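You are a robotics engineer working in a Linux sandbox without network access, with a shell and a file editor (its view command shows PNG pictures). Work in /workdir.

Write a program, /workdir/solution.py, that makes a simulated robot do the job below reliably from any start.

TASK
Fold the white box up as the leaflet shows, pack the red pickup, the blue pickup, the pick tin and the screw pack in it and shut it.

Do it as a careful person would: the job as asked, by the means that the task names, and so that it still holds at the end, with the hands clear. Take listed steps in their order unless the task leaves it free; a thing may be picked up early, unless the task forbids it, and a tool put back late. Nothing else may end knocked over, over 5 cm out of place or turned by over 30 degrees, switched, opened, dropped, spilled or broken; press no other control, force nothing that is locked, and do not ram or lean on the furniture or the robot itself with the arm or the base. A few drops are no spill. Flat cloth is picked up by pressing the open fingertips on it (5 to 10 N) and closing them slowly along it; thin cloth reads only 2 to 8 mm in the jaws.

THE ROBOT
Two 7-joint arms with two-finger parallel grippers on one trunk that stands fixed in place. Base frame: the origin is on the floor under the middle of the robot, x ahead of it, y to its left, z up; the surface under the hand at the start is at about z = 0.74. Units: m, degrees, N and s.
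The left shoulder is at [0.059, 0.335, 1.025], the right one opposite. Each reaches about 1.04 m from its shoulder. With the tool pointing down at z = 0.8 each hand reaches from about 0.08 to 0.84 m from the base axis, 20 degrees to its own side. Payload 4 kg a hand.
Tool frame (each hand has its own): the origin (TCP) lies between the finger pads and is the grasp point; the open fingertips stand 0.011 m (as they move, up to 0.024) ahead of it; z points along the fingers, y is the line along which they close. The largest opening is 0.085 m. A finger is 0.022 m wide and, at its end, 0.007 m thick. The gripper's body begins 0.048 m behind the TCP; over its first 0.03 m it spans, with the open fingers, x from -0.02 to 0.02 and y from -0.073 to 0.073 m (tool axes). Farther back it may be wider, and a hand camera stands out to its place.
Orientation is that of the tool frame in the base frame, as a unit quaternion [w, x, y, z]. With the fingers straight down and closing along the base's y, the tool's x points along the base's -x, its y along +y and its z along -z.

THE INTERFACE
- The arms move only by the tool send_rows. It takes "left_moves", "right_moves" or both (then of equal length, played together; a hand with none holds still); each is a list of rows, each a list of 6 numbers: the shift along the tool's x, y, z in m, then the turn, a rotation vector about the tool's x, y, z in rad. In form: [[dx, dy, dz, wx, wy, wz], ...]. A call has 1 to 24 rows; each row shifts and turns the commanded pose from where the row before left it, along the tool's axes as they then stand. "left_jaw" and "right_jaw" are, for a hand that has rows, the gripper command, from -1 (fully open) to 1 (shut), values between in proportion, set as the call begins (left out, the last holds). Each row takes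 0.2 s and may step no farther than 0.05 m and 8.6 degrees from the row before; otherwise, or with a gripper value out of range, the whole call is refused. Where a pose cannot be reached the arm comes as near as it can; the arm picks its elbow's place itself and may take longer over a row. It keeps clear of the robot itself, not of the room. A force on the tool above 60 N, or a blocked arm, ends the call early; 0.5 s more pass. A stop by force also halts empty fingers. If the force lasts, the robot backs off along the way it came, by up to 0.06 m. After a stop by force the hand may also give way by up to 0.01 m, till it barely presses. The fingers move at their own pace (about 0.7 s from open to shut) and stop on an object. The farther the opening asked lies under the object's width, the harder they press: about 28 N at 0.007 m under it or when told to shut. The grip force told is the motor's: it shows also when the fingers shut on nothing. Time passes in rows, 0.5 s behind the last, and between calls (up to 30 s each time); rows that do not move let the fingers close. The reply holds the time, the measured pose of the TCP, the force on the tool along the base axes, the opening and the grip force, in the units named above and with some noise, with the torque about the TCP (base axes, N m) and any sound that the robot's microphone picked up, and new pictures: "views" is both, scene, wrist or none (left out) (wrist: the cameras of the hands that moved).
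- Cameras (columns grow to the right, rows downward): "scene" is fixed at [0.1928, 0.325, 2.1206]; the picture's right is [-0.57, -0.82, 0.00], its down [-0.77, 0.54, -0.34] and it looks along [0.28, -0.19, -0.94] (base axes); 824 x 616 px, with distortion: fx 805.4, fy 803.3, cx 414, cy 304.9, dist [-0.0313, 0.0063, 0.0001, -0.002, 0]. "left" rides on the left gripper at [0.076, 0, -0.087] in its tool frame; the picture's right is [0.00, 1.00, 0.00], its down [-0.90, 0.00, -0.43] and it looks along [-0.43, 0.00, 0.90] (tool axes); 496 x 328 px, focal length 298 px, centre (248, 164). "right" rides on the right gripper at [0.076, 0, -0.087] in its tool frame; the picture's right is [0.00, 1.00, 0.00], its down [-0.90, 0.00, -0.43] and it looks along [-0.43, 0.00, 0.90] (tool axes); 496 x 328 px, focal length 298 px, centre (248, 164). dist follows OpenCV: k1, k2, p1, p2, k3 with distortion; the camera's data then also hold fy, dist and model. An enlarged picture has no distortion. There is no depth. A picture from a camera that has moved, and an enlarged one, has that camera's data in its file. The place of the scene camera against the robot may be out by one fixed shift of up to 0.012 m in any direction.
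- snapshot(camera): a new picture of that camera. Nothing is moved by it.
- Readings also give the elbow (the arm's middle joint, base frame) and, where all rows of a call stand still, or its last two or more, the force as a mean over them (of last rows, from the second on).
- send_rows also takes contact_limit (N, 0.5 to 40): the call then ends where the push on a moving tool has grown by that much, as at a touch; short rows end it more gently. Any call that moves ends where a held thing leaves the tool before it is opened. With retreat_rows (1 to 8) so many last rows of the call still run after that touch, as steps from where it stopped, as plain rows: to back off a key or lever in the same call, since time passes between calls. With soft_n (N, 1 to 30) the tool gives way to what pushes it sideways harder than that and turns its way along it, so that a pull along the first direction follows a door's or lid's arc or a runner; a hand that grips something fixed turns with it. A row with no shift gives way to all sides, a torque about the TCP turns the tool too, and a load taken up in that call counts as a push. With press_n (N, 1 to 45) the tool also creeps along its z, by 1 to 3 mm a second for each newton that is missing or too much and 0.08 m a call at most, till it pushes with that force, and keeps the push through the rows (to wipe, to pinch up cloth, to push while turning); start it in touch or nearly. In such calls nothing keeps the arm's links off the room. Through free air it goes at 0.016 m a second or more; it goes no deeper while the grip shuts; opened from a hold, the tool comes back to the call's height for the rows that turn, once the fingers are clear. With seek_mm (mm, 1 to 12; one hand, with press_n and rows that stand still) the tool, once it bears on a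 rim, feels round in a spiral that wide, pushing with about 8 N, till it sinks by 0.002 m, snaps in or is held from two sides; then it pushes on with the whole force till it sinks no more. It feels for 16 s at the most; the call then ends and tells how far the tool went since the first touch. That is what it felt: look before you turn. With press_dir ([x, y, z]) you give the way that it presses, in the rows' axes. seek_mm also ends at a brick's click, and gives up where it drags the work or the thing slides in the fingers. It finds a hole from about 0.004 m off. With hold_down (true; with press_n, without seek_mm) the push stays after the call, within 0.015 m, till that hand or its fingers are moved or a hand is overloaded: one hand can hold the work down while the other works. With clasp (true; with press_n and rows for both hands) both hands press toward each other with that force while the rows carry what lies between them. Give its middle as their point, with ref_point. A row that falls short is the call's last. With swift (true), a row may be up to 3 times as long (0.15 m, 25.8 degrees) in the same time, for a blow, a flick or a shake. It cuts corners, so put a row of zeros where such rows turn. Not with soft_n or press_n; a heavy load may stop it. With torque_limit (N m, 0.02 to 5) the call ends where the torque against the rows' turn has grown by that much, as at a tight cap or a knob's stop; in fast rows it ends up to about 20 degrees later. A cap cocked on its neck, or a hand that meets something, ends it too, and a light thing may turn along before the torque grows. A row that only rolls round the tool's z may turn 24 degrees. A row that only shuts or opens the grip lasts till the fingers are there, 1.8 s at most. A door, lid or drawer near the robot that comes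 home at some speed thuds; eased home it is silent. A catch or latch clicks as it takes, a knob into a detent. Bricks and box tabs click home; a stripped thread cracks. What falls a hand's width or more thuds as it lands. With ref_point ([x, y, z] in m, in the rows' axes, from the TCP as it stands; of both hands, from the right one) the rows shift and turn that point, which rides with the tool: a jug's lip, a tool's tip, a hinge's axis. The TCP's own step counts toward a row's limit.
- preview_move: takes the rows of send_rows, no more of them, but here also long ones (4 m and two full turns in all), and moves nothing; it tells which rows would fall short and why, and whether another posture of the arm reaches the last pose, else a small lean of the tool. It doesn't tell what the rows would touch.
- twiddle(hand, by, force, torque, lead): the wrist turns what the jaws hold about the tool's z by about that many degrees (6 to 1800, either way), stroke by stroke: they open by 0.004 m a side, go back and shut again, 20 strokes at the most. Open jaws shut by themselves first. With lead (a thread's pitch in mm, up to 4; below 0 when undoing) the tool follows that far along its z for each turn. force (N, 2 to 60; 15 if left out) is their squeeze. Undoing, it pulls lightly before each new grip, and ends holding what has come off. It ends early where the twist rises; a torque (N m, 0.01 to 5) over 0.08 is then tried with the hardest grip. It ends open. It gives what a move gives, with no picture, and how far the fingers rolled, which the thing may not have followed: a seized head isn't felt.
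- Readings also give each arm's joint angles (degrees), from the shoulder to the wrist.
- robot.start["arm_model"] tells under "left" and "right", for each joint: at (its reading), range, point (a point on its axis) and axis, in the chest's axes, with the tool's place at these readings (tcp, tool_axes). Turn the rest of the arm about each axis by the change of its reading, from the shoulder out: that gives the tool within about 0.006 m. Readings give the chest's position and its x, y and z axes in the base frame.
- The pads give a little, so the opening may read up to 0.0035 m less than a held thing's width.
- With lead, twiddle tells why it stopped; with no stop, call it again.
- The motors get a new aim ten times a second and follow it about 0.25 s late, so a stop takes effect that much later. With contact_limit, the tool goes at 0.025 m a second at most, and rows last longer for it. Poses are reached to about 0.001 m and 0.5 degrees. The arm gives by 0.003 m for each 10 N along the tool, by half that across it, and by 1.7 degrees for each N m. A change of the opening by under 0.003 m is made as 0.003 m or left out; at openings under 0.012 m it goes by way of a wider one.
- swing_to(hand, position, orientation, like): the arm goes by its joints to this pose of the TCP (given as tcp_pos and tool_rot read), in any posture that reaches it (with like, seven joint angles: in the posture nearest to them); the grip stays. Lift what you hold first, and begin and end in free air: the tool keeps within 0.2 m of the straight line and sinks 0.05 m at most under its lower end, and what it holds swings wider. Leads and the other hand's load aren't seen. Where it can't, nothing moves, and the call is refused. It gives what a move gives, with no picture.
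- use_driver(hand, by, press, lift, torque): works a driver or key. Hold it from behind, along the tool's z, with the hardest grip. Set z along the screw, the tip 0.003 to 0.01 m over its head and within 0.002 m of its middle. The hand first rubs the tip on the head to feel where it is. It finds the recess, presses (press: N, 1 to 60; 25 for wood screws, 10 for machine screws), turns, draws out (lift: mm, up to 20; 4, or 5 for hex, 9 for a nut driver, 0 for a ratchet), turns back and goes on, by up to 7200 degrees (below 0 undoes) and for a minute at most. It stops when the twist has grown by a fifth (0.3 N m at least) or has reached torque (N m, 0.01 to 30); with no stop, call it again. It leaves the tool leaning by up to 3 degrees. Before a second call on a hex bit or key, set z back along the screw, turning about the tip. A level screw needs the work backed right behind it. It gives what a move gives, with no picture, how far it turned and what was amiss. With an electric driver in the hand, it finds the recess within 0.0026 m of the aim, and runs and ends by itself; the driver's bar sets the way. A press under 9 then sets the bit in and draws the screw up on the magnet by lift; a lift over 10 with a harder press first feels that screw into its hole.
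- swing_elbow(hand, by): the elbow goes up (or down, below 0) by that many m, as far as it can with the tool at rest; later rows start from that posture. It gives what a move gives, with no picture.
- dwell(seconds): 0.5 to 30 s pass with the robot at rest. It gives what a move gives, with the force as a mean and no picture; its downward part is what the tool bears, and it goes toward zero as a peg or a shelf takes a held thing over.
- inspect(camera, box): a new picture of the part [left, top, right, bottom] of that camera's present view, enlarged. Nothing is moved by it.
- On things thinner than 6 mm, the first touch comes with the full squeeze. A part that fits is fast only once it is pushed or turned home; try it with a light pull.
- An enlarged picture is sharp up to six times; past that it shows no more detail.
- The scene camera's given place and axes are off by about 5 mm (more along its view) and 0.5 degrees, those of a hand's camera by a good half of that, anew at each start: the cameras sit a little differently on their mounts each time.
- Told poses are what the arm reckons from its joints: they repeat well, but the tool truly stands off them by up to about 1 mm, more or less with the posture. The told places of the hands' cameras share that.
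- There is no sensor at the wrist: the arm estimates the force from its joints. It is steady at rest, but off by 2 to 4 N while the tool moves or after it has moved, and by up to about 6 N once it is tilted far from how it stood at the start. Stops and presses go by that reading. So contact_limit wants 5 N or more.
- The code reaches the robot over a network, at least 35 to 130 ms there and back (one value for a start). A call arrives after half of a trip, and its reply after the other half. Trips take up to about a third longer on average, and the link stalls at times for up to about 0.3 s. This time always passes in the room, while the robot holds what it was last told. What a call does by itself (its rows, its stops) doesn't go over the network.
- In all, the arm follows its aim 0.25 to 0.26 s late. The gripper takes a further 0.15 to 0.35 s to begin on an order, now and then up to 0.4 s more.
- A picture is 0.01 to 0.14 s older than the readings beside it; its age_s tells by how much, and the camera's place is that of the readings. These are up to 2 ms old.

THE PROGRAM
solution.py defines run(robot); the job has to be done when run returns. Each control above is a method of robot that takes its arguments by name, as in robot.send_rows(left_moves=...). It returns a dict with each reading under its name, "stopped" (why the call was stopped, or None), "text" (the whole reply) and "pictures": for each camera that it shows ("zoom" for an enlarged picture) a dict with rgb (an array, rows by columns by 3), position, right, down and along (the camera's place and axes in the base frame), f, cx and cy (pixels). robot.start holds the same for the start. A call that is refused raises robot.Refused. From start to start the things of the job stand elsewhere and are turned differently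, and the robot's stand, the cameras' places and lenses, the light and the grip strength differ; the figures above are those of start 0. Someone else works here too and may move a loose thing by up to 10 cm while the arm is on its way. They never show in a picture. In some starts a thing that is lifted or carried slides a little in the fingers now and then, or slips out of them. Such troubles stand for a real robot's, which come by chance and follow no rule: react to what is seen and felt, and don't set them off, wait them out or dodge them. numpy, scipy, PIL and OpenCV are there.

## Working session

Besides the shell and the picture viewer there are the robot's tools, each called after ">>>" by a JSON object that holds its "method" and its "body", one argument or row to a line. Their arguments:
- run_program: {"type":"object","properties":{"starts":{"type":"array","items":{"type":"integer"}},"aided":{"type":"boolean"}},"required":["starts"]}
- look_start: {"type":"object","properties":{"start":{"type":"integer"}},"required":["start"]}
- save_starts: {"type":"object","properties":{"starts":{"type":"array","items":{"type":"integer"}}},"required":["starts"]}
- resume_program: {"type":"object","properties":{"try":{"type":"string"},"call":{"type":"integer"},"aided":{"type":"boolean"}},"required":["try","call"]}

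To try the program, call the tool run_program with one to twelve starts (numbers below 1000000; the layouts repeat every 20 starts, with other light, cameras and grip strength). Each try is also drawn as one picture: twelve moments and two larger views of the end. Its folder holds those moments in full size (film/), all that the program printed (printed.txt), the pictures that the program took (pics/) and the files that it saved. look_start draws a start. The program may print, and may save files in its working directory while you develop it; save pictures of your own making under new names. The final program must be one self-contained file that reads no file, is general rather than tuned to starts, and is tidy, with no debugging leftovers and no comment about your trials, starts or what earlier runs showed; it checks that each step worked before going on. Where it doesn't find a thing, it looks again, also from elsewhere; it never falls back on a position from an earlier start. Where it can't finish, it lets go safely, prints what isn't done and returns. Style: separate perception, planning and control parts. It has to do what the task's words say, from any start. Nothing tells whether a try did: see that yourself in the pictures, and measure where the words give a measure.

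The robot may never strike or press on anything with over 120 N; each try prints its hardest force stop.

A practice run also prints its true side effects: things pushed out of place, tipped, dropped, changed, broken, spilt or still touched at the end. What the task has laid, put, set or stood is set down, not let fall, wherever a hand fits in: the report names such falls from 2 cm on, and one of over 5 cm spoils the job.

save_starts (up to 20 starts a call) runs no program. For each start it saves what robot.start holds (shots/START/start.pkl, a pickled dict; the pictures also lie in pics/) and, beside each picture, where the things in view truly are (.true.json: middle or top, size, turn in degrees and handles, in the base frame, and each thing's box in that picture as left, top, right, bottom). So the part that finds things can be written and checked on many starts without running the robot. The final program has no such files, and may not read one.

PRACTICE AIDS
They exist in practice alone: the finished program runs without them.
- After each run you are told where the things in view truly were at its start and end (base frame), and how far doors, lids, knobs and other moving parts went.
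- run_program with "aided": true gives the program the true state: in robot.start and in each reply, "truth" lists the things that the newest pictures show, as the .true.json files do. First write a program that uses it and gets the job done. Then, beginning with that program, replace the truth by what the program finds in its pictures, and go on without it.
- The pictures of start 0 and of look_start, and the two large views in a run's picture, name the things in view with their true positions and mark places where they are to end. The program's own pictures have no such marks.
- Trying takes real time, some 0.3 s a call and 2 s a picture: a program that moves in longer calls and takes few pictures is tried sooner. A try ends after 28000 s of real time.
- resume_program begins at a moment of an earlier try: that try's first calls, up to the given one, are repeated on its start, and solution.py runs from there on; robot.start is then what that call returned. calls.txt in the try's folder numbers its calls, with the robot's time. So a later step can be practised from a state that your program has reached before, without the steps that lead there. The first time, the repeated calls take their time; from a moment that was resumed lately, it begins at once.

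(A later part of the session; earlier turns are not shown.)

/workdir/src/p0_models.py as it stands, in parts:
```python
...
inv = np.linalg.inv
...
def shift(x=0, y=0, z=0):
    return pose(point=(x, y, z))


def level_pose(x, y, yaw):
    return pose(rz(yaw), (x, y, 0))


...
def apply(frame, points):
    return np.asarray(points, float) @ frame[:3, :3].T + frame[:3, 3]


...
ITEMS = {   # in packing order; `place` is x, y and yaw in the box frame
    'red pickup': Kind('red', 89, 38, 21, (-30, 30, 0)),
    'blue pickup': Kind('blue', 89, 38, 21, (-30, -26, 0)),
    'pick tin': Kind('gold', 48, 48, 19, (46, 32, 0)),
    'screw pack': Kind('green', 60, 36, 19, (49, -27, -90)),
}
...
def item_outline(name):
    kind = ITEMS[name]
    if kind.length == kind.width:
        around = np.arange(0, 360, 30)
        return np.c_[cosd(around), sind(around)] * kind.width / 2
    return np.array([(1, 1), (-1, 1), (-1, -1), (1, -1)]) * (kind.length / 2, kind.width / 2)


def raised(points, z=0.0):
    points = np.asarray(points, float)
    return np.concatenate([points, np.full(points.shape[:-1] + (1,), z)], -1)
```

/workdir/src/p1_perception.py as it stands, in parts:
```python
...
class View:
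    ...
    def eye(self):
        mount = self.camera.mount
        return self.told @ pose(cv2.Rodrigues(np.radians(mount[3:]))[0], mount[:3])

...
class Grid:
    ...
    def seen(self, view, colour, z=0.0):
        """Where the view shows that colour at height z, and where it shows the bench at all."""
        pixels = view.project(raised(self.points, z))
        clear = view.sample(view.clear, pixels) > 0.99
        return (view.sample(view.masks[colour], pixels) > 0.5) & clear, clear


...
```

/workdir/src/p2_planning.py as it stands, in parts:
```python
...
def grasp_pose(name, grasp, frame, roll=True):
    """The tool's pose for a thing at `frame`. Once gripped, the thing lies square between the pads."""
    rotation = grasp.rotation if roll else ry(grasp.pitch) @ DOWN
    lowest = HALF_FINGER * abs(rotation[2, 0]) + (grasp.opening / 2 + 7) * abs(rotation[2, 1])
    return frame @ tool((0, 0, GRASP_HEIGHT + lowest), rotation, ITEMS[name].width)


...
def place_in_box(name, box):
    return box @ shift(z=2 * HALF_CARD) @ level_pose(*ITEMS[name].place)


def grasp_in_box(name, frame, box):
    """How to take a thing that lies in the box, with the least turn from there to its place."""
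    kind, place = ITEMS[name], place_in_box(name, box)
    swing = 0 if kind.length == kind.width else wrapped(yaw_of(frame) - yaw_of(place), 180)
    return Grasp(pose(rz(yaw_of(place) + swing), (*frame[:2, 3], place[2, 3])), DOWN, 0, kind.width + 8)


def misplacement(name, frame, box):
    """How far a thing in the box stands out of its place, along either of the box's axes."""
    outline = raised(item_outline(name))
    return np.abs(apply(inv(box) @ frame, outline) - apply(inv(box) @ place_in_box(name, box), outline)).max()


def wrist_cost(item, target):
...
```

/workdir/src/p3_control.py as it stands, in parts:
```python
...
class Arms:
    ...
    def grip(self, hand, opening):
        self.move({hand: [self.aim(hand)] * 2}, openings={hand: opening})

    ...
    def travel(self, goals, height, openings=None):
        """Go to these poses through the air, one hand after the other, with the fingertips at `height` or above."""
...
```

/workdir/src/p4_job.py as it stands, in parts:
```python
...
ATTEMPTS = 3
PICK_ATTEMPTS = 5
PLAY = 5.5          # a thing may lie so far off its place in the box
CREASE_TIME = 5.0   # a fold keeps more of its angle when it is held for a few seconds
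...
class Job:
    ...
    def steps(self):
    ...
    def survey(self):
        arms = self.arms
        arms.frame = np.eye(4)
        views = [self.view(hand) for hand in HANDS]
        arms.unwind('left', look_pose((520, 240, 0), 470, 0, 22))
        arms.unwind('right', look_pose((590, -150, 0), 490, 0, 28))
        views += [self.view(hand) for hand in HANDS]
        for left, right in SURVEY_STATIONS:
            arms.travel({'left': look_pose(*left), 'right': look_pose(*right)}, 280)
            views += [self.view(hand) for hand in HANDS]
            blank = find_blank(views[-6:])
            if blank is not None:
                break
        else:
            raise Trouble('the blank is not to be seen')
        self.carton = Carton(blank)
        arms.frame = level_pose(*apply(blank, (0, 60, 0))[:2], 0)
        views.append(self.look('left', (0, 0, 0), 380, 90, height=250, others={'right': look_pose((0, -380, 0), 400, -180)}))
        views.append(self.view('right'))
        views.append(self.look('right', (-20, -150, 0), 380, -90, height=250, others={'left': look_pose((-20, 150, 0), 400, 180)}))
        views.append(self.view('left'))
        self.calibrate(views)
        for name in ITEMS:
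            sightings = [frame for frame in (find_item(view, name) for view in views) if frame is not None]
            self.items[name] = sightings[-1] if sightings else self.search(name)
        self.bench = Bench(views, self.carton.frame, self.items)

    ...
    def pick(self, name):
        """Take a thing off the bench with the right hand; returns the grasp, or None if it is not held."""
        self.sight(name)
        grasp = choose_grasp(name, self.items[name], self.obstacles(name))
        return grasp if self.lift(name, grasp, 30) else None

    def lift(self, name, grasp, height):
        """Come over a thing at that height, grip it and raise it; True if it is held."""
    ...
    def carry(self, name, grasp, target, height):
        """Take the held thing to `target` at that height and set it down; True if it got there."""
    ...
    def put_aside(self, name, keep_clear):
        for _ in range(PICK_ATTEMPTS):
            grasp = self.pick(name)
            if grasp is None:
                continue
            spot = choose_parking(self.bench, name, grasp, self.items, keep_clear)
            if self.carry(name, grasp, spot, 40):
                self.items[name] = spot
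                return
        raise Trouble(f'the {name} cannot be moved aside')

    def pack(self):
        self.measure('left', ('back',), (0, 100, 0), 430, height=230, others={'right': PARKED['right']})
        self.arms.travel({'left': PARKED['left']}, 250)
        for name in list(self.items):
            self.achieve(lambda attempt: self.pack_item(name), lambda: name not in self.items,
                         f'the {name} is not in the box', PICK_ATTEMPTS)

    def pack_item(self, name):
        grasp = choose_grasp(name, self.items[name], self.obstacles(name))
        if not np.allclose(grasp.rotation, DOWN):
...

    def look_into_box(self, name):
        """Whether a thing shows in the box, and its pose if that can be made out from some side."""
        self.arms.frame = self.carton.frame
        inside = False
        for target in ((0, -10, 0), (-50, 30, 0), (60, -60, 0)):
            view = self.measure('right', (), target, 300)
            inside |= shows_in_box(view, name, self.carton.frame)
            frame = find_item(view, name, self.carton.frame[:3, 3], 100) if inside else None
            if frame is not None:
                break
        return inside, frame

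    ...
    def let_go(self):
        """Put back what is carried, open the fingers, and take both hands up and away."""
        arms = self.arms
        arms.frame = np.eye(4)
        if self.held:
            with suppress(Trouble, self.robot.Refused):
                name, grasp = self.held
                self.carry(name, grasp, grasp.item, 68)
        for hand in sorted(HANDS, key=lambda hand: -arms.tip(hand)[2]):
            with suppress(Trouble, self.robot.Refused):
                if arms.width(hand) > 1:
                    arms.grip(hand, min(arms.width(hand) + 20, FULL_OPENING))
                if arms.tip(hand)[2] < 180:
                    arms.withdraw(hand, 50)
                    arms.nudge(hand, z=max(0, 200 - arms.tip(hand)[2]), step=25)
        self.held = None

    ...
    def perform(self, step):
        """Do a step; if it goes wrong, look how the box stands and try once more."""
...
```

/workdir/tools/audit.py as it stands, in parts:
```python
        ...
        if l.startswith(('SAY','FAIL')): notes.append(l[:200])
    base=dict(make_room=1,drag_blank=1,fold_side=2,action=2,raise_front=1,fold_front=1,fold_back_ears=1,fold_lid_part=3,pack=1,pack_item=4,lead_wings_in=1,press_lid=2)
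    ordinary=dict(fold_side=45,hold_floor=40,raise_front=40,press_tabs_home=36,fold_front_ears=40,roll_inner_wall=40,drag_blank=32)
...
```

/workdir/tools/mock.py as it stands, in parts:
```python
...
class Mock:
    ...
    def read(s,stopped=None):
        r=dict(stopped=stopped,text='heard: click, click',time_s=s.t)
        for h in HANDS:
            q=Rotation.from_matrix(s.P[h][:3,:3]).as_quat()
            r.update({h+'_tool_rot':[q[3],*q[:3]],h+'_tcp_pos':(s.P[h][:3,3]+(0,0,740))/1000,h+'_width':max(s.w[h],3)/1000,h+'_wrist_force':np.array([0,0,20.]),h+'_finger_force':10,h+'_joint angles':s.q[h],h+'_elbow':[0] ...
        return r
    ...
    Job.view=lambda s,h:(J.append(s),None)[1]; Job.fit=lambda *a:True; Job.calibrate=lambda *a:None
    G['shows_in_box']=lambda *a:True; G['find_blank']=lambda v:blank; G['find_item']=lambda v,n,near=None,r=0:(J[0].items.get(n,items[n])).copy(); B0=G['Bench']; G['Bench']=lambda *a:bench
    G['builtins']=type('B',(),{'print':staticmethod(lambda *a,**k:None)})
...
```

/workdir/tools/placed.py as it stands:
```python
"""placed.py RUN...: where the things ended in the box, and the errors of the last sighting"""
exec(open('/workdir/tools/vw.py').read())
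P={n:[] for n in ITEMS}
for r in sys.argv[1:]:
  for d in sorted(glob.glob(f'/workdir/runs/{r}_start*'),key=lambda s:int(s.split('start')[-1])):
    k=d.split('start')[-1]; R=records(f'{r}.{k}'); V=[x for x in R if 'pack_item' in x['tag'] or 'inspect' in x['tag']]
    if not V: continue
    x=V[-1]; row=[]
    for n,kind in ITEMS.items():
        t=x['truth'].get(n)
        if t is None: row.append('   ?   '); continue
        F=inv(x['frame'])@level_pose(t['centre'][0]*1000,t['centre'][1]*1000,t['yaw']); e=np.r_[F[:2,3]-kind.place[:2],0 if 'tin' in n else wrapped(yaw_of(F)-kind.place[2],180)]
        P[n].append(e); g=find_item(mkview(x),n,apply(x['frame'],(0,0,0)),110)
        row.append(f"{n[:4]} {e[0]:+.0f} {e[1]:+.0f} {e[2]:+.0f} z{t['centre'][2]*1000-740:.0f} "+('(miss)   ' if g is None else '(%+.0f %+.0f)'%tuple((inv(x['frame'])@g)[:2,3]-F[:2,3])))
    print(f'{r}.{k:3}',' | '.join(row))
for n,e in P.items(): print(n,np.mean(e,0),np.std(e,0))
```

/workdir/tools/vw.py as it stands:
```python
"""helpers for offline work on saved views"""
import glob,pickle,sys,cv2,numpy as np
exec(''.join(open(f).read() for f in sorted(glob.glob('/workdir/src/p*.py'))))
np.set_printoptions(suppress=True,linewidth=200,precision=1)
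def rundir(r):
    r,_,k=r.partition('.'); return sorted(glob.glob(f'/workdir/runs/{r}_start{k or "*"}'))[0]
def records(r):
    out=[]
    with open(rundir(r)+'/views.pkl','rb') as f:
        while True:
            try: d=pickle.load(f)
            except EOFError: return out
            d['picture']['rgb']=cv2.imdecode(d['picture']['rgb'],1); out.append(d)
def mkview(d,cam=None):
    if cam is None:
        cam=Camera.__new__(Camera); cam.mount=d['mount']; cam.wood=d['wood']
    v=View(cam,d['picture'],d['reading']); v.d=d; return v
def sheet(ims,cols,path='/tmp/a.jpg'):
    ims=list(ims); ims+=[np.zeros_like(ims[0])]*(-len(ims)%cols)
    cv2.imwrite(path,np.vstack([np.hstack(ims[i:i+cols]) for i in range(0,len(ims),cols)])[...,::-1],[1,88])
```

```bash
cd /workdir && cat > tools/ed.py <<'E'
import os
os.chdir('/workdir')
M,V,P,C,J,A=[f'src/{x}.py' for x in('p0_models','p1_perception','p2_planning','p3_control','p4_job','aid')]
def sub(p,a,b,n=1):
    s=open(p).read(); assert s.count(a)>=1,(p,a); assert n is None or s.count(a)==n,(p,a,s.count(a)); open(p,'w').write(s.replace(a,b))
def cut(p,a,b,new):
    s=open(p).read(); i=s.index(a); j=s.index(b,i); open(p,'w').write(s[:i]+new+s[j:])
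E
python3 - <<'E'
exec(open('/workdir/tools/ed.py').read())
cut(J,"        grasp = self.pick(name)\n        if grasp is None:\n            return\n","    def look_into_box",'''        grasp = self.pick(name)
        if grasp is not None and self.stow(name, grasp):
            del self.items[name]

    def stow(self, name, grasp):
        """Set the held thing down in the box, and again if it lies off its place; True if it is in the box."""
        self.carry(name, grasp, place_in_box(name, self.carton.frame), OVER_WALLS)
        inside, frame = self.look_into_box(name)
        for _ in range(ATTEMPTS - 1):
            if frame is None or misplacement(name, frame, self.carton.frame) < PLAY:
                break
            grasp = grasp_in_box(name, frame, self.carton.frame)
            if self.lift(name, grasp, OVER_WALLS):
                self.carry(name, grasp, place_in_box(name, self.carton.frame), OVER_WALLS)
            inside, frame = self.look_into_box(name)
        return inside

''')
sub(J,"""        arms = self.arms
        target = grasp_pose(name, grasp, grasp.item)
""","""        arms = self.arms
        arms.frame = np.eye(4)
        target = grasp_pose(name, grasp, grasp.item)
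""")
sub(J,"self.carry(name, grasp, grasp.item, 68)","self.carry(name, grasp, grasp.item, OVER_WALLS)")
sub(J,"PLAY = 5.5 ","OVER_WALLS = 68.0   # the height at which things are carried into the box\nPLAY = 5.5 ")
sub(P,"""    outline = raised(item_outline(name))
    return np.abs(apply(inv(box) @ frame, outline) - apply(inv(box) @ place_in_box(name, box), outline)).max()
""","""    outline = raised(item_outline(name))
    here, there = (apply(inv(box) @ item, outline) for item in (grasp_in_box(name, frame, box).item, place_in_box(name, box)))
    return np.abs(here - there).max()
""")
sub('tools/mock.py',"G['shows_in_box']=lambda *a:True;","G['shows_in_box']=lambda *a:True; G['misplacement']=lambda *a:0;")
sub('tools/placed.py',"'inspect' in","'look_into' in")
sub('tools/audit.py',"pack_item=4","look_into_box=4")
E
./mk && timeout 550 python3 tools/mock.py 2 6 11 18
```

```text
2 t=556 folding [502 155 0] [] from [502 145 -2]  ; packing [472 115 0] {} {'fold_side:1530': 4}
6 t=573 folding [394 268 0] [] from [358 238 -27]  ; packing [394 208 0] ; parking [492 16 -114] {} 
11 t=577 folding [570 100 0] [] from [569 100 -22]  ; packing [500 100 0] ; parking [720 -176 -30] {} 
18 t=557 folding [410 129 0] [] from [379 129 3]  ; packing [420 119 0] {} 
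```

```bash
cd /workdir && python3 - <<'E'
exec(open('/workdir/tools/ed.py').read())
sub(J,"for name in list(self.items):","for name in ITEMS:")
E
./mk from=064.1:7
```

```text
resume 064_start1 call 312
```

>>> {"method": "resume_program", "body": {
  "try": "064_start1",
  "call": 312,
  "aided": true
}}

```text
start 1: the program ran to its end; ended at 903 s after 108 calls; force stops 0; side effects: none; picture: runs/066_start1/film.png
truly, at the start (base frame, m): white box middle [0.449, 0.265, 0.741], turned 1.0 degrees; red pickup middle [0.398, -0.108, 0.75], turned 76.0 degrees; white box inside top [0.449, 0.267, 0.743], turned 1.0 degrees; blue pickup middle [0.392, 0.035, 0.75], turned 104.0 degrees; pick tin middle [0.692, -0.027, 0.749], turned 80.0 degrees; screw pack middle [0.517, -0.022, 0.749], turned 7.0 degrees; white box back wall middle [0.446, 0.366, 0.741], turned to -0.0 degrees (shut 90.0, open 0.0); white box right back ear middle [0.557, 0.368, 0.741], turned to 0.0 degrees (shut 90.0, open 0.0); white box lid middle [0.444, 0.462, 0.741], turned to 0.0 degrees (shut 90.0, open 0.0); white box right lid wing middle [0.544, 0.467, 0.741], turned to 0.0 degrees (shut 90.0, open 0.0); white box right side middle [0.56, 0.268, 0.741], turned to 0.0 degrees (shut 90.0, open 0.0); white box left back ear middle [0.336, 0.363, 0.741], turned to 0.0 degrees (shut 90.0, open 0.0); white box left lid wing middle [0.344, 0.462, 0.741], turned to 0.0 degrees (shut 90.0, open 0.0); white box lid flap middle [0.442, 0.552, 0.741], turned to 0.0 degrees (shut 90.0, open 0.0); cream dome knob middle [0.46, -0.175, 0.749], turned 90.0 degrees; white box left side middle [0.338, 0.263, 0.741], turned to 0.0 degrees (shut 90.0, open 0.0)
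truly, at the end (base frame, m): white box middle [0.467, 0.126, 0.741], turned -1.0 degrees; red pickup middle [0.442, 0.158, 0.753], turned 179.0 degrees; white box inside top [0.467, 0.128, 0.743], turned -1.0 degrees; blue pickup middle [0.436, 0.102, 0.753], turned 179.0 degrees; pick tin middle [0.518, 0.158, 0.752], turned 139.0 degrees; screw pack middle [0.518, 0.098, 0.752], turned 89.0 degrees; white box wall top middle [0.467, 0.053, 0.79], turned to 79.3 degrees (shut 90.0, open 0.0); white box front wall middle [0.466, 0.05, 0.766], turned to 89.5 degrees (shut 90.0, open 0.0); white box lid flap middle [0.467, 0.061, 0.771], turned to 87.3 degrees (shut 90.0, open 0.0); white box inner wall middle [0.467, 0.057, 0.767], turned to 99.7 degrees (shut 90.0, open 0.0); white box lid middle [0.468, 0.133, 0.79], turned to 92.3 degrees (shut 90.0, open 0.0); white box right lid wing middle [0.55, 0.129, 0.772], turned to 87.6 degrees (shut 90.0, open 0.0); white box left lid wing middle [0.385, 0.131, 0.772], turned to 87.8 degrees (shut 90.0, open 0.0); white box right side middle [0.554, 0.125, 0.766], turned to 89.1 degrees (shut 90.0, open 0.0); white box left side middle [0.381, 0.127, 0.766], turned to 90.0 degrees (shut 90.0, open 0.0); cream dome knob middle [0.6, -0.175, 0.749], turned 90.0 degrees
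truly, parts that move: white box back wall turns from 90 (shut) to 0 (open) degrees: -0 at the start, -1.3 to 90.5 on the way, 87.3 at the end; white box right back ear turns from 90 (shut) to 0 (open) degrees: 0 at the start, -6.4 to 144.6 on the way, 89.6 at the end; white box lid turns from 90 (shut) to 0 (open) degrees: 0 at the start, -0.7 to 92.3 on the way, 92.3 at the end; white box right lid wing turns from 90 (shut) to 0 (open) degrees: 0 at the start, -0.1 to 103.3 on the way, 87.6 at the end; white box right side turns from 90 (shut) to 0 (open) degrees: 0 at the start, 0 to 137.6 on the way, 89.1 at the end; white box left back ear turns from 90 (shut) to 0 (open) degrees: 0 at the start, -7.9 to 142.7 on the way, 89.4 at the end; white box left lid wing turns from 90 (shut) to 0 (open) degrees: 0 at the start, 0 to 103.7 on the way, 87.8 at the end; white box lid flap turns from 90 (shut) to 0 (open) degrees: 0 at the start, -0.5 to 107.3 on the way, 87.3 at the end
DONE
```

```bash
cd /workdir; ./ps 066 . 130 | sed -n '/STEP 7/,/STEP 8/p' | grep -v -E 'sight|FIT.*xx' | cut -c1-100; python3 tools/placed.py 066
```

```text
STEP 7 pack the things call 312 t=710 real=0
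314 pack:1777 l [-21 100 297] e[-0 0 -0] F[-2 -1 2] w85 ns=90 fs=89 nfe=90 ffe=90 nbe=86 fbe=84 fr=9
315 pack:1777 r [-29 -230 180] e[1 -0 1] F[-0 -0 1] w25 fl=60 nw=57
 FIT 317_pack moved [0 0 0] bk=39 err [1 1 -0] true nfe=90 fr=90 top=79 in=100 fl=60 nw=57
319 pack:1778 l [-19 220 259] e[0 0 -0] F[-1 -2 0] w85 fw=57
323 lift:1737 r [399 -106 35] e[0 -0 0] F[0 1 0] w60 
324 lift:1738 r [399 -106 5] e[-0 -0 1] F[1 -1 1] w60 
325 lift:1739 r [399 -106 5] e[-0 -0 1] F[0 -2 1] w38 g17 
326 lift:1740 r [399 -107 37] e[0 -1 1] F[1 -0 -3] w38 g18 
327 carry:1755 r [437 154 72] e[0 -0 0] F[1 -1 0] w38 g17 
328 carry:1758 r [437 154 33] e[1 -0 1] F[0 0 -0] w38 g17 
329 carry:1759 r [438 154 10] e[1 -0 3] F[1 -1 5] w38 g17 
330 carry:1760 r [437 154 8] e[1 -0 1] F[2 -0 1] w44 
331 carry:1762 r [437 154 93] e[1 0 1] F[1 -0 -2] w44 
332 look_into_box:1809 r [0 -30 168] e[1 -0 1] F[-1 0 -1] w85 
 FIT 334_look_into_box moved [-0 -0 -0] err [1 0 -0] true ns=90 fs=89 nfe=90 ffe=90 nbe=86 fbe=84 fr
 PLACED red pickup 3 [3 3 0]
338 lift:1737 r [492 -101 35] e[-0 0 0] F[1 0 0] w60 
339 lift:1738 r [492 -102 4] e[-0 -0 0] F[1 -0 1] w60 
340 lift:1739 r [493 -102 5] e[0 -0 1] F[1 -1 1] w38 g17 
341 lift:1740 r [494 -102 38] e[1 -0 2] F[-0 -0 -2] w38 g17 
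342 carry:1755 r [436 97 72] e[0 0 0] F[1 0 -1] w38 g17 
343 carry:1758 r [436 97 33] e[0 0 1] F[1 0 0] w38 g18 
344 carry:1759 r [436 97 8] e[1 0 1] F[1 0 -1] w38 g17 
345 carry:1760 r [437 97 8] e[1 0 1] F[1 0 1] w44 
346 carry:1762 r [437 97 93] e[1 -0 1] F[1 -1 -1] w44 
347 look_into_box:1809 r [1 -31 168] e[1 -0 1] F[1 0 -1] w85 
 FIT 349_look_into_box moved [0 -0 0] err [1 0 -0] true ns=90 fs=89 nfe=90 ffe=90 nbe=86 fbe=84 fr=9
 PLACED blue pickup 2 [2 1 0]
353 lift:1737 r [692 -24 34] e[0 0 1] F[0 -1 0] w70 
354 lift:1738 r [692 -24 4] e[1 -0 1] F[0 -1 1] w70 
355 lift:1739 r [692 -24 4] e[1 -0 1] F[0 -0 2] w48 g20 
356 lift:1740 r [692 -24 36] e[1 -0 2] F[2 -1 0] w48 g20 
357 carry:1755 r [512 155 72] e[0 -0 1] F[2 -1 0] w48 g21 
358 carry:1758 r [513 154 33] e[1 -1 2] F[-1 1 0] w48 g20 
359 carry:1759 r [513 154 7] e[1 -0 1] F[0 0 0] w48 g20 
360 carry:1760 r [513 155 7] e[1 -0 1] F[0 -0 1] w54 
361 carry:1762 r [513 155 92] e[0 -0 1] F[0 -0 -1] w54 
362 look_into_box:1809 r [1 -31 168] e[1 -1 1] F[0 0 1] w85 
 FIT 364_look_into_box moved [-0 -0 -0] err [1 0 -0] true ns=90 fs=89 nfe=90 ffe=90 nbe=86 fbe=84 fr
 PLACED pick tin 4 [4 1 0]
368 lift:1737 r [517 -24 35] e[0 -0 1] F[4 -1 3] w58 
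369 lift:1738 r [518 -24 6] e[1 -0 1] F[0 -1 1] w58 
370 lift:1739 r [518 -24 6] e[1 -0 1] F[0 -1 1] w36 g17 
371 lift:1740 r [518 -24 38] e[1 -0 2] F[-1 -1 -1] w36 g16 
372 carry:1755 r [516 95 73] e[1 -0 1] F[0 -2 -0] w36 g16 
373 carry:1758 r [516 95 33] e[1 -1 1] F[1 -1 2] w36 g16 
374 carry:1759 r [516 96 9] e[1 0 1] F[2 0 1] w36 g16 
375 carry:1760 r [516 96 9] e[1 0 2] F[2 1 0] w42 
376 carry:1762 r [516 96 94] e[1 0 2] F[-0 0 -1] w42 
377 look_into_box:1809 r [1 -31 168] e[2 -1 2] F[1 -1 0] w85 
 FIT 379_look_into_box moved [1 0 0] err [1 1 -0] true ns=90 fs=89 nfe=90 ffe=90 nbe=86 fbe=84 fr=90
 PLACED screw pack 2 [-0 2 -179]
STEP 8 shut the lid call 379 t=820 real=68
066.1   red  +5 +2 -0 z13 (+1 +3) | blue -1 +2 -0 z13 (+1 +2) | pick +4 +0 +0 z12 (+3 +2) | scre +1 -1 -0 z12 (+2 +2)
red pickup [ 4.5  1.5 -0.3] [0. 0. 0.]
blue pickup [-0.8  1.5 -0.3] [0. 0. 0.]
pick tin [3.5 0.1 0. ] [0. 0. 0.]
screw pack [ 1.2 -0.9 -0.3] [0. 0. 0.]
```

```bash
cd /workdir && cat > dev/x1.py <<'E'
def experiment(self):
    carry=Job.carry; seen=set()
    def bad(s,name,grasp,target,height):
        if height<60 or name in seen: return carry(s,name,grasp,target,height)
        seen.add(name)
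        if name=='red pickup': return carry(s,name,grasp,target@level_pose(25,-20,25),height)
        if name=='blue pickup': return carry(s,name,grasp,target@level_pose(-8,0,0),height)
        if name=='screw pack': return carry(s,name,grasp,target@level_pose(-12,0,0),height)
        s.arms.travel({'right':shift(z=height-3)@grasp_pose(name,grasp,target@level_pose(0,-30,0),False)},height); s.arms.grip('right',70); s.held=None; return False
    Job.carry=bad
    self.perform(self.steps()[7])
E
./mk at=064.1:312 exp=dev/x1.py
```

```text
resume 064_start1 call 312
```

>>> {"method": "resume_program", "body": {
  "try": "064_start1",
  "call": 312,
  "aided": true
}}

```text
start 1: the program ran to its end; ended at 990 s after 155 calls; force stops 0; side effects: od tin was dropped, not set down; pick tin was let fall 7 cm into its place; picture: runs/067_start1/film.png
truly, at the start (base frame, m): white box middle [0.449, 0.265, 0.741], turned 1.0 degrees; red pickup middle [0.398, -0.108, 0.75], turned 76.0 degrees; white box inside top [0.449, 0.267, 0.743], turned 1.0 degrees; blue pickup middle [0.392, 0.035, 0.75], turned 104.0 degrees; pick tin middle [0.692, -0.027, 0.749], turned 80.0 degrees; screw pack middle [0.517, -0.022, 0.749], turned 7.0 degrees; white box back wall middle [0.446, 0.366, 0.741], turned to -0.0 degrees (shut 90.0, open 0.0); white box right back ear middle [0.557, 0.368, 0.741], turned to 0.0 degrees (shut 90.0, open 0.0); white box lid middle [0.444, 0.462, 0.741], turned to 0.0 degrees (shut 90.0, open 0.0); white box right lid wing middle [0.544, 0.467, 0.741], turned to 0.0 degrees (shut 90.0, open 0.0); white box right side middle [0.56, 0.268, 0.741], turned to 0.0 degrees (shut 90.0, open 0.0); white box left back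 ear middle [0.336, 0.363, 0.741], turned to 0.0 degrees (shut 90.0, open 0.0); white box left lid wing middle [0.344, 0.462, 0.741], turned to 0.0 degrees (shut 90.0, open 0.0); white box lid flap middle [0.442, 0.552, 0.741], turned to 0.0 degrees (shut 90.0, open 0.0); cream dome knob middle [0.46, -0.175, 0.749], turned 90.0 degrees; white box left side middle [0.338, 0.263, 0.741], turned to 0.0 degrees (shut 90.0, open 0.0)
truly, at the end (base frame, m): white box middle [0.465, 0.126, 0.741], turned 0.0 degrees; red pickup middle [0.434, 0.159, 0.753], turned 180.0 degrees; white box inside top [0.465, 0.128, 0.743], turned 0.0 degrees; blue pickup middle [0.436, 0.101, 0.753], turned 180.0 degrees; pick tin middle [0.51, 0.159, 0.752], turned 132.0 degrees; screw pack middle [0.514, 0.11, 0.762], turned 89.0 degrees; white box wall top middle [0.465, 0.053, 0.79], turned to 79.3 degrees (shut 90.0, open 0.0); white box front wall middle [0.465, 0.049, 0.766], turned to 89.5 degrees (shut 90.0, open 0.0); white box inner wall middle [0.465, 0.056, 0.767], turned to 99.7 degrees (shut 90.0, open 0.0); white box lid flap middle [0.465, 0.061, 0.769], turned to 86.6 degrees (shut 90.0, open 0.0); white box lid middle [0.465, 0.133, 0.789], turned to 93.1 degrees (shut 90.0, open 0.0); white box left lid wing middle [0.382, 0.13, 0.771], turned to 87.8 degrees (shut 90.0, open 0.0); white box right lid wing middle [0.548, 0.131, 0.771], turned to 87.7 degrees (shut 90.0, open 0.0); white box left side middle [0.379, 0.126, 0.766], turned to 89.9 degrees (shut 90.0, open 0.0); white box right side middle [0.552, 0.126, 0.766], turned to 89.3 degrees (shut 90.0, open 0.0); cream dome knob middle [0.6, -0.175, 0.749], turned 90.0 degrees
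truly, parts that move: white box back wall turns from 90 (shut) to 0 (open) degrees: -0 at the start, -0 to 90.5 on the way, 87.4 at the end; white box right back ear turns from 90 (shut) to 0 (open) degrees: 0 at the start, 0 to 90 on the way, 89.6 at the end; white box lid turns from 90 (shut) to 0 (open) degrees: 0 at the start, 0 to 93.1 on the way, 93.1 at the end; white box right lid wing turns from 90 (shut) to 0 (open) degrees: 0 at the start, 0 to 93.3 on the way, 87.7 at the end; white box right side turns from 90 (shut) to 0 (open) degrees: 0 at the start, 0 to 89.3 on the way, 89.3 at the end; white box left back ear turns from 90 (shut) to 0 (open) degrees: 0 at the start, 0 to 90 on the way, 89.4 at the end; white box left lid wing turns from 90 (shut) to 0 (open) degrees: 0 at the start, 0 to 98.7 on the way, 87.8 at the end; white box lid flap turns from 90 (shut) to 0 (open) degrees: 0 at the start, 0 to 101.7 on the way, 86.6 at the end
DONE
```

```bash
cd /workdir && ./ps 067 . 130 | sed -n '/STEP 7/,/STEP 8/p' | grep -E 'PLACED|STOP|heard|FAIL|SAY|search|lift:1739|carry:1759' | cut -c1-130; python3 tools/placed.py 067 | head -1; cat > /tmp/a.py <<'E'
exec(open('/workdir/tools/vw.py').read())
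sheet([d['picture']['rgb'][40:290,100:400] for d in records('067') if 'look_into' in d['tag']],5)
E
python3 /tmp/a.py
```

```text
325 lift:1739 r [398 -106 5] e[-0 -0 1] F[1 -0 1] w38 g17 
329 carry:1759 r [462 134 8] e[1 0 1] F[1 -2 2] w38 g17 
 PLACED red pickup 41 [29 -16 24]
337 lift:1739 r [465 137 6] e[0 0 -1] F[0 -0 3] w38 g17 
341 carry:1759 r [436 153 6] e[0 0 -1] F[0 -0 0] w38 g17 
 PLACED red pickup 3 [-1 2 -179]
352 lift:1739 r [491 -102 3] e[-1 -0 -1] F[1 -0 2] w38 g17 
356 carry:1759 r [428 97 6] e[-0 -0 -1] F[2 -1 1] w38 g17 
 PLACED blue pickup 6 [-5 1 -179]
364 lift:1739 r [430 99 6] e[-0 0 -1] F[0 0 1] w38 g17 
368 carry:1759 r [436 97 6] e[-0 -0 -1] F[0 -2 1] w38 g17 
 PLACED blue pickup 1 [0 1 0]
379 lift:1739 r [691 -24 1] e[-1 -0 -1] F[-0 -1 1] w48 g21 
 PLACED pick tin 27 [6 -27 0]
388 lift:1739 r [518 127 4] e[-0 -0 -1] F[1 -2 2] w48 g20 
392 carry:1759 r [511 154 4] e[-1 -1 -1] F[1 1 2] w48 g19 
 PLACED pick tin 1 [-0 1 -0]
403 lift:1739 r [516 -23 3] e[-1 -0 -1] F[1 1 1] w36 g16 
407 carry:1759 r [515 109 27] e[-1 -0 0] F[1 -1 1] w36 g16 STOP row 3 (right hand): changed by as much as was asked; the commanded
 PLACED screw pack 11 [-10 3 176]
414 lift:1738 r [519 107 40] e[0 -1 0] F[-1 -3 1] w44 STOP row 10 (right hand): changed by as much as was asked; the commanded 
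 PLACED screw pack 11 [-10 3 176]
421 lift:1738 r [518 108 41] e[-0 0 0] F[-0 -1 2] w44 STOP row 9 (right hand): changed by as much as was asked; the commanded p
067.1   red  -1 +2 -0 z13 (+1 +3) | blue +1 +1 -0 z13 (+0 +1) | pick -0 +1 +0 z12 (+1 +1) | scre +0 +12 -2 z22 (+4 +0)
```

View /tmp/a.jpg

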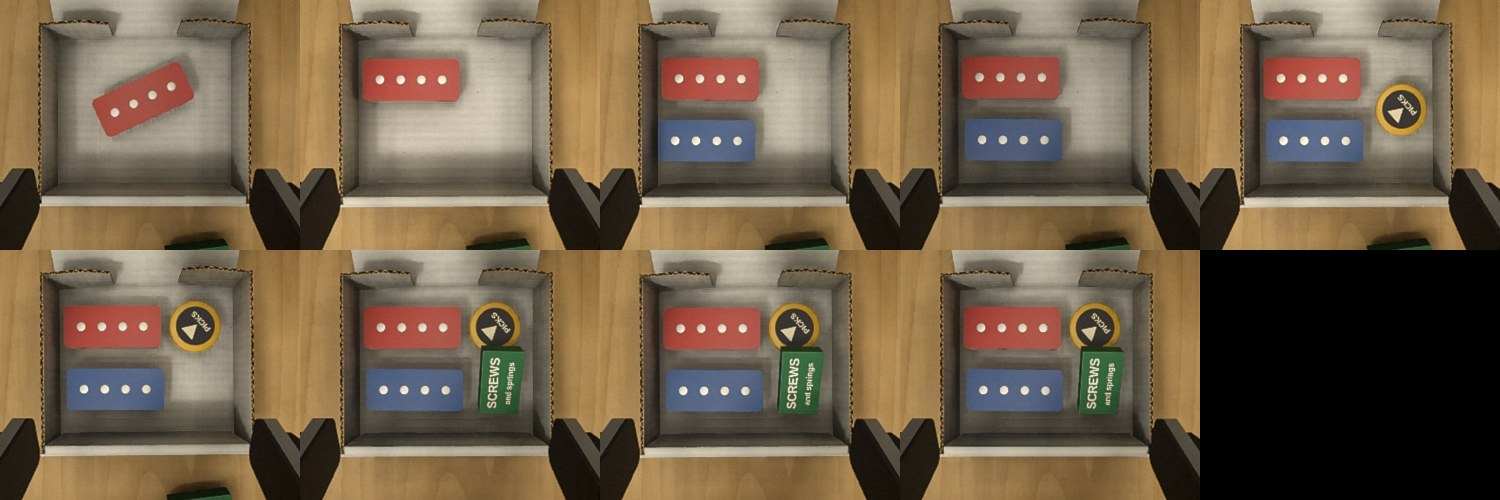

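```bash
cd /workdir && python3 - <<'E'
exec(open('/workdir/tools/ed.py').read())
sub(P,"DOWN, 0, kind.width + 8)","DOWN, 0, kind.width + 11)")
sub(M,"(46, 32, 0)","(46, 34, 0)")
E
./mk
```

```text
(no output)
```

>>> {"method": "run_program", "body": {
  "starts": [20,21,22,23,24,25,26,27,28,29,30,31],
  "aided": true
}}

```text
start 20: the program ran to its end; ended at 884 s after 407 calls; force stops 0; side effects: none; picture: runs/068_start20/film.png
truly, at the start (base frame, m): white box middle [0.558, 0.232, 0.741], turned -12.0 degrees; red pickup middle [0.457, -0.095, 0.75], turned -103.0 degrees; white box inside top [0.558, 0.234, 0.743], turned -12.0 degrees; blue pickup middle [0.612, -0.009, 0.75], turned -60.0 degrees; pick tin middle [0.552, -0.117, 0.749], turned 26.0 degrees; screw pack middle [0.803, -0.082, 0.749], turned -120.0 degrees; cream dome knob middle [0.51, -0.225, 0.749], turned 90.0 degrees; cream dome knob middle [0.58, -0.225, 0.749], turned 90.0 degrees; control pot middle [0.489, -0.291, 0.756], turned -82.0 degrees; control pot middle [0.559, -0.288, 0.756], turned -102.0 degrees; cream dome knob middle [0.65, -0.225, 0.749], turned 90.0 degrees; control pot middle [0.629, -0.29, 0.756], turned -85.0 degrees; white box left side middle [0.449, 0.255, 0.741], turned to 0.0 degrees (shut 90.0, open 0.0); jack socket middle [0.695, -0.29, 0.755], turned -96.0 degrees; white box left front ear middle [0.428, 0.155, 0.741], turned to -0.0 degrees (shut 90.0, open 0.0); white box left back ear middle [0.47, 0.353, 0.741], turned to 0.0 degrees (shut 90.0, open 0.0)
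truly, at the end (base frame, m): white box middle [0.469, 0.147, 0.741], turned -1.0 degrees; red pickup middle [0.439, 0.176, 0.753], turned -1.0 degrees; white box inside top [0.469, 0.149, 0.743], turned -1.0 degrees; blue pickup middle [0.437, 0.121, 0.753], turned -1.0 degrees; pick tin middle [0.515, 0.18, 0.752], turned 84.0 degrees; white box wall top middle [0.468, 0.074, 0.79], turned to 80.4 degrees (shut 90.0, open 0.0); white box front wall middle [0.468, 0.07, 0.766], turned to 89.5 degrees (shut 90.0, open 0.0); white box inner wall middle [0.468, 0.077, 0.767], turned to 98.7 degrees (shut 90.0, open 0.0); white box lid flap middle [0.468, 0.082, 0.769], turned to 86.7 degrees (shut 90.0, open 0.0); white box lid middle [0.469, 0.154, 0.789], turned to 92.9 degrees (shut 90.0, open 0.0); white box left lid wing middle [0.386, 0.152, 0.771], turned to 87.8 degrees (shut 90.0, open 0.0); white box right lid wing middle [0.552, 0.15, 0.771], turned to 87.7 degrees (shut 90.0, open 0.0); white box left side middle [0.382, 0.148, 0.766], turned to 89.9 degrees (shut 90.0, open 0.0); white box right side middle [0.556, 0.146, 0.766], turned to 89.3 degrees (shut 90.0, open 0.0); cream dome knob middle [0.58, -0.225, 0.749], turned 90.0 degrees; white box back wall middle [0.47, 0.225, 0.766], turned to 87.4 degrees (shut 90.0, open 0.0)
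truly, parts that move: white box left side turns from 90 (shut) to 0 (open) degrees: 0 at the start, 0 to 134 on the way, 89.9 at the end; white box left front ear turns from 90 (shut) to 0 (open) degrees: -0 at the start, -0.1 to 133.1 on the way, 89.6 at the end; white box left back ear turns from 90 (shut) to 0 (open) degrees: 0 at the start, 0 to 147.5 on the way, 89.4 at the end; white box inner wall turns from 90 (shut) to 0 (open) degrees: 0 at the start, 0 to 110.2 on the way, 98.7 at the end; white box front wall turns from 90 (shut) to 0 (open) degrees: -0 at the start, -0 to 90.5 on the way, 89.5 at the end; white box wall top turns from 90 (shut) to 0 (open) degrees: -0 at the start, -0 to 97.5 on the way, 80.4 at the end; white box back wall turns from 90 (shut) to 0 (open) degrees: -0 at the start, -1.4 to 90.5 on the way, 87.4 at the end; white box left lid wing turns from 90 (shut) to 0 (open) degrees: 0 at the start, 0 to 103.2 on the way, 87.8 at the end
DONE

start 21: the program ran to its end; ended at 806 s after 375 calls; force stops 0; side effects: none; picture: runs/068_start21/film.png
truly, at the start (base frame, m): white box middle [0.449, 0.265, 0.741], turned 1.0 degrees; red pickup middle [0.398, -0.108, 0.75], turned 76.0 degrees; white box inside top [0.449, 0.267, 0.743], turned 1.0 degrees; blue pickup middle [0.392, 0.035, 0.75], turned 104.0 degrees; pick tin middle [0.692, -0.027, 0.749], turned 80.0 degrees; screw pack middle [0.517, -0.022, 0.749], turned 7.0 degrees; cream dome knob middle [0.53, -0.175, 0.749], turned 90.0 degrees; cream dome knob middle [0.46, -0.175, 0.749], turned 90.0 degrees; cream dome knob middle [0.6, -0.175, 0.749], turned 90.0 degrees; control pot middle [0.509, -0.238, 0.756], turned -102.0 degrees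; control pot middle [0.579, -0.24, 0.756], turned -85.0 degrees; control pot middle [0.439, -0.241, 0.756], turned -82.0 degrees; jack socket middle [0.645, -0.24, 0.755], turned -96.0 degrees; white box right back ear middle [0.557, 0.368, 0.741], turned to 0.0 degrees (shut 90.0, open 0.0); white box back wall middle [0.446, 0.366, 0.741], turned to -0.0 degrees (shut 90.0, open 0.0); white box right lid wing middle [0.544, 0.467, 0.741], turned to 0.0 degrees (shut 90.0, open 0.0)
truly, at the end (base frame, m): white box middle [0.468, 0.12, 0.741], turned 0.0 degrees; red pickup middle [0.438, 0.149, 0.753], turned 179.0 degrees; white box inside top [0.468, 0.122, 0.743], turned 0.0 degrees; blue pickup middle [0.436, 0.093, 0.753], turned 180.0 degrees; pick tin middle [0.512, 0.153, 0.752], turned 110.0 degrees; screw pack middle [0.517, 0.089, 0.752], turned 90.0 degrees; white box wall top middle [0.467, 0.047, 0.79], turned to 80.3 degrees (shut 90.0, open 0.0); white box front wall middle [0.467, 0.043, 0.766], turned to 89.5 degrees (shut 90.0, open 0.0); white box lid flap middle [0.467, 0.055, 0.772], turned to 87.5 degrees (shut 90.0, open 0.0); white box inner wall middle [0.467, 0.051, 0.767], turned to 98.7 degrees (shut 90.0, open 0.0); cream dome knob middle [0.46, -0.175, 0.749], turned 90.0 degrees; white box lid middle [0.468, 0.127, 0.79], turned to 92.0 degrees (shut 90.0, open 0.0); white box right lid wing middle [0.55, 0.124, 0.772], turned to 87.6 degrees (shut 90.0, open 0.0); white box left lid wing middle [0.385, 0.125, 0.772], turned to 87.8 degrees (shut 90.0, open 0.0); cream dome knob middle [0.6, -0.175, 0.749], turned 90.0 degrees; white box right side middle [0.554, 0.12, 0.766], turned to 89.1 degrees (shut 90.0, open 0.0)
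truly, parts that move: white box right back ear turns from 90 (shut) to 0 (open) degrees: 0 at the start, -7.9 to 145.6 on the way, 89.5 at the end; white box back wall turns from 90 (shut) to 0 (open) degrees: -0 at the start, -1.4 to 90.5 on the way, 87.3 at the end; white box right lid wing turns from 90 (shut) to 0 (open) degrees: 0 at the start, -0.3 to 103.1 on the way, 87.6 at the end; white box inner wall turns from 90 (shut) to 0 (open) degrees: 0 at the start, 0 to 108.2 on the way, 98.7 at the end; white box left side turns from 90 (shut) to 0 (open) degrees: 0 at the start, 0 to 136 on the way, 90 at the end; white box front wall turns from 90 (shut) to 0 (open) degrees: -0 at the start, -0 to 90.5 on the way, 89.5 at the end; white box left front ear turns from 90 (shut) to 0 (open) degrees: -0 at the start, -3.2 to 134.3 on the way, 89.6 at the end; white box wall top turns from 90 (shut) to 0 (open) degrees: -0 at the start, -0 to 97.2 on the way, 80.3 at the end
DONE

start 22: the program ran to its end; ended at 802 s after 401 calls; force stops 0; side effects: none; picture: runs/068_start22/film.png
truly, at the start (base frame, m): white box middle [0.504, 0.145, 0.741], turned -2.0 degrees; red pickup middle [0.416, -0.113, 0.75], turned 70.0 degrees; white box inside top [0.504, 0.147, 0.743], turned -2.0 degrees; blue pickup middle [0.518, -0.115, 0.75], turned 83.0 degrees; pick tin middle [0.604, -0.087, 0.749], turned -160.0 degrees; screw pack middle [0.676, -0.196, 0.749], turned 71.0 degrees; white box back wall middle [0.508, 0.246, 0.741], turned to -0.0 degrees (shut 90.0, open 0.0); cream dome knob middle [0.51, -0.275, 0.749], turned 90.0 degrees; control pot middle [0.489, -0.341, 0.756], turned -82.0 degrees; cream dome knob middle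 [0.58, -0.275, 0.749], turned 90.0 degrees; control pot middle [0.559, -0.339, 0.756], turned -102.0 degrees; white box left back ear middle [0.397, 0.25, 0.741], turned to 0.0 degrees (shut 90.0, open 0.0); white box right back ear middle [0.618, 0.241, 0.741], turned to 0.0 degrees (shut 90.0, open 0.0); white box left side middle [0.393, 0.15, 0.741], turned to 0.0 degrees (shut 90.0, open 0.0); white box right side middle [0.614, 0.141, 0.741], turned to 0.0 degrees (shut 90.0, open 0.0); white box lid middle [0.512, 0.341, 0.741], turned to 0.0 degrees (shut 90.0, open 0.0)
truly, at the end (base frame, m): white box middle [0.47, 0.116, 0.741], turned -1.0 degrees; red pickup middle [0.438, 0.146, 0.753], turned 179.0 degrees; white box inside top [0.47, 0.118, 0.743], turned -1.0 degrees; blue pickup middle [0.437, 0.088, 0.753], turned 180.0 degrees; pick tin middle [0.514, 0.147, 0.752], turned -100.0 degrees; white box wall top middle [0.47, 0.043, 0.79], turned to 78.7 degrees (shut 90.0, open 0.0); white box front wall middle [0.47, 0.04, 0.766], turned to 89.5 degrees (shut 90.0, open 0.0); white box lid flap middle [0.47, 0.051, 0.772], turned to 87.6 degrees (shut 90.0, open 0.0); white box inner wall middle [0.47, 0.047, 0.767], turned to 100.3 degrees (shut 90.0, open 0.0); white box lid middle [0.471, 0.124, 0.79], turned to 91.9 degrees (shut 90.0, open 0.0); white box left lid wing middle [0.388, 0.121, 0.772], turned to 87.8 degrees (shut 90.0, open 0.0); white box right lid wing middle [0.553, 0.12, 0.772], turned to 87.6 degrees (shut 90.0, open 0.0); white box left side middle [0.384, 0.117, 0.766], turned to 89.9 degrees (shut 90.0, open 0.0); white box right side middle [0.557, 0.116, 0.766], turned to 89.1 degrees (shut 90.0, open 0.0); white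 box back wall middle [0.471, 0.194, 0.766], turned to 87.3 degrees (shut 90.0, open 0.0); cream dome knob middle [0.58, -0.275, 0.749], turned 90.0 degrees
truly, parts that move: white box back wall turns from 90 (shut) to 0 (open) degrees: -0 at the start, -1.3 to 90.5 on the way, 87.3 at the end; white box left back ear turns from 90 (shut) to 0 (open) degrees: 0 at the start, -0.5 to 146.3 on the way, 89.4 at the end; white box right back ear turns from 90 (shut) to 0 (open) degrees: 0 at the start, -6.7 to 143.6 on the way, 89.5 at the end; white box left side turns from 90 (shut) to 0 (open) degrees: 0 at the start, 0 to 134.4 on the way, 89.9 at the end; white box right side turns from 90 (shut) to 0 (open) degrees: 0 at the start, 0 to 137.8 on the way, 89.1 at the end; white box lid turns from 90 (shut) to 0 (open) degrees: 0 at the start, -0.6 to 91.9 on the way, 91.9 at the end; white box left lid wing turns from 90 (shut) to 0 (open) degrees: 0 at the start, -0.3 to 103.6 on the way, 87.8 at the end; white box inner wall turns from 90 (shut) to 0 (open) degrees: 0 at the start, 0 to 113.1 on the way, 100.3 at the end
Trying again to pack the things: row 1 steps farther than a row can; nothing moved.
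DONE

start 23: the program ran to its end; ended at 797 s after 378 calls; force stops 0; side effects: none; picture: runs/068_start23/film.png
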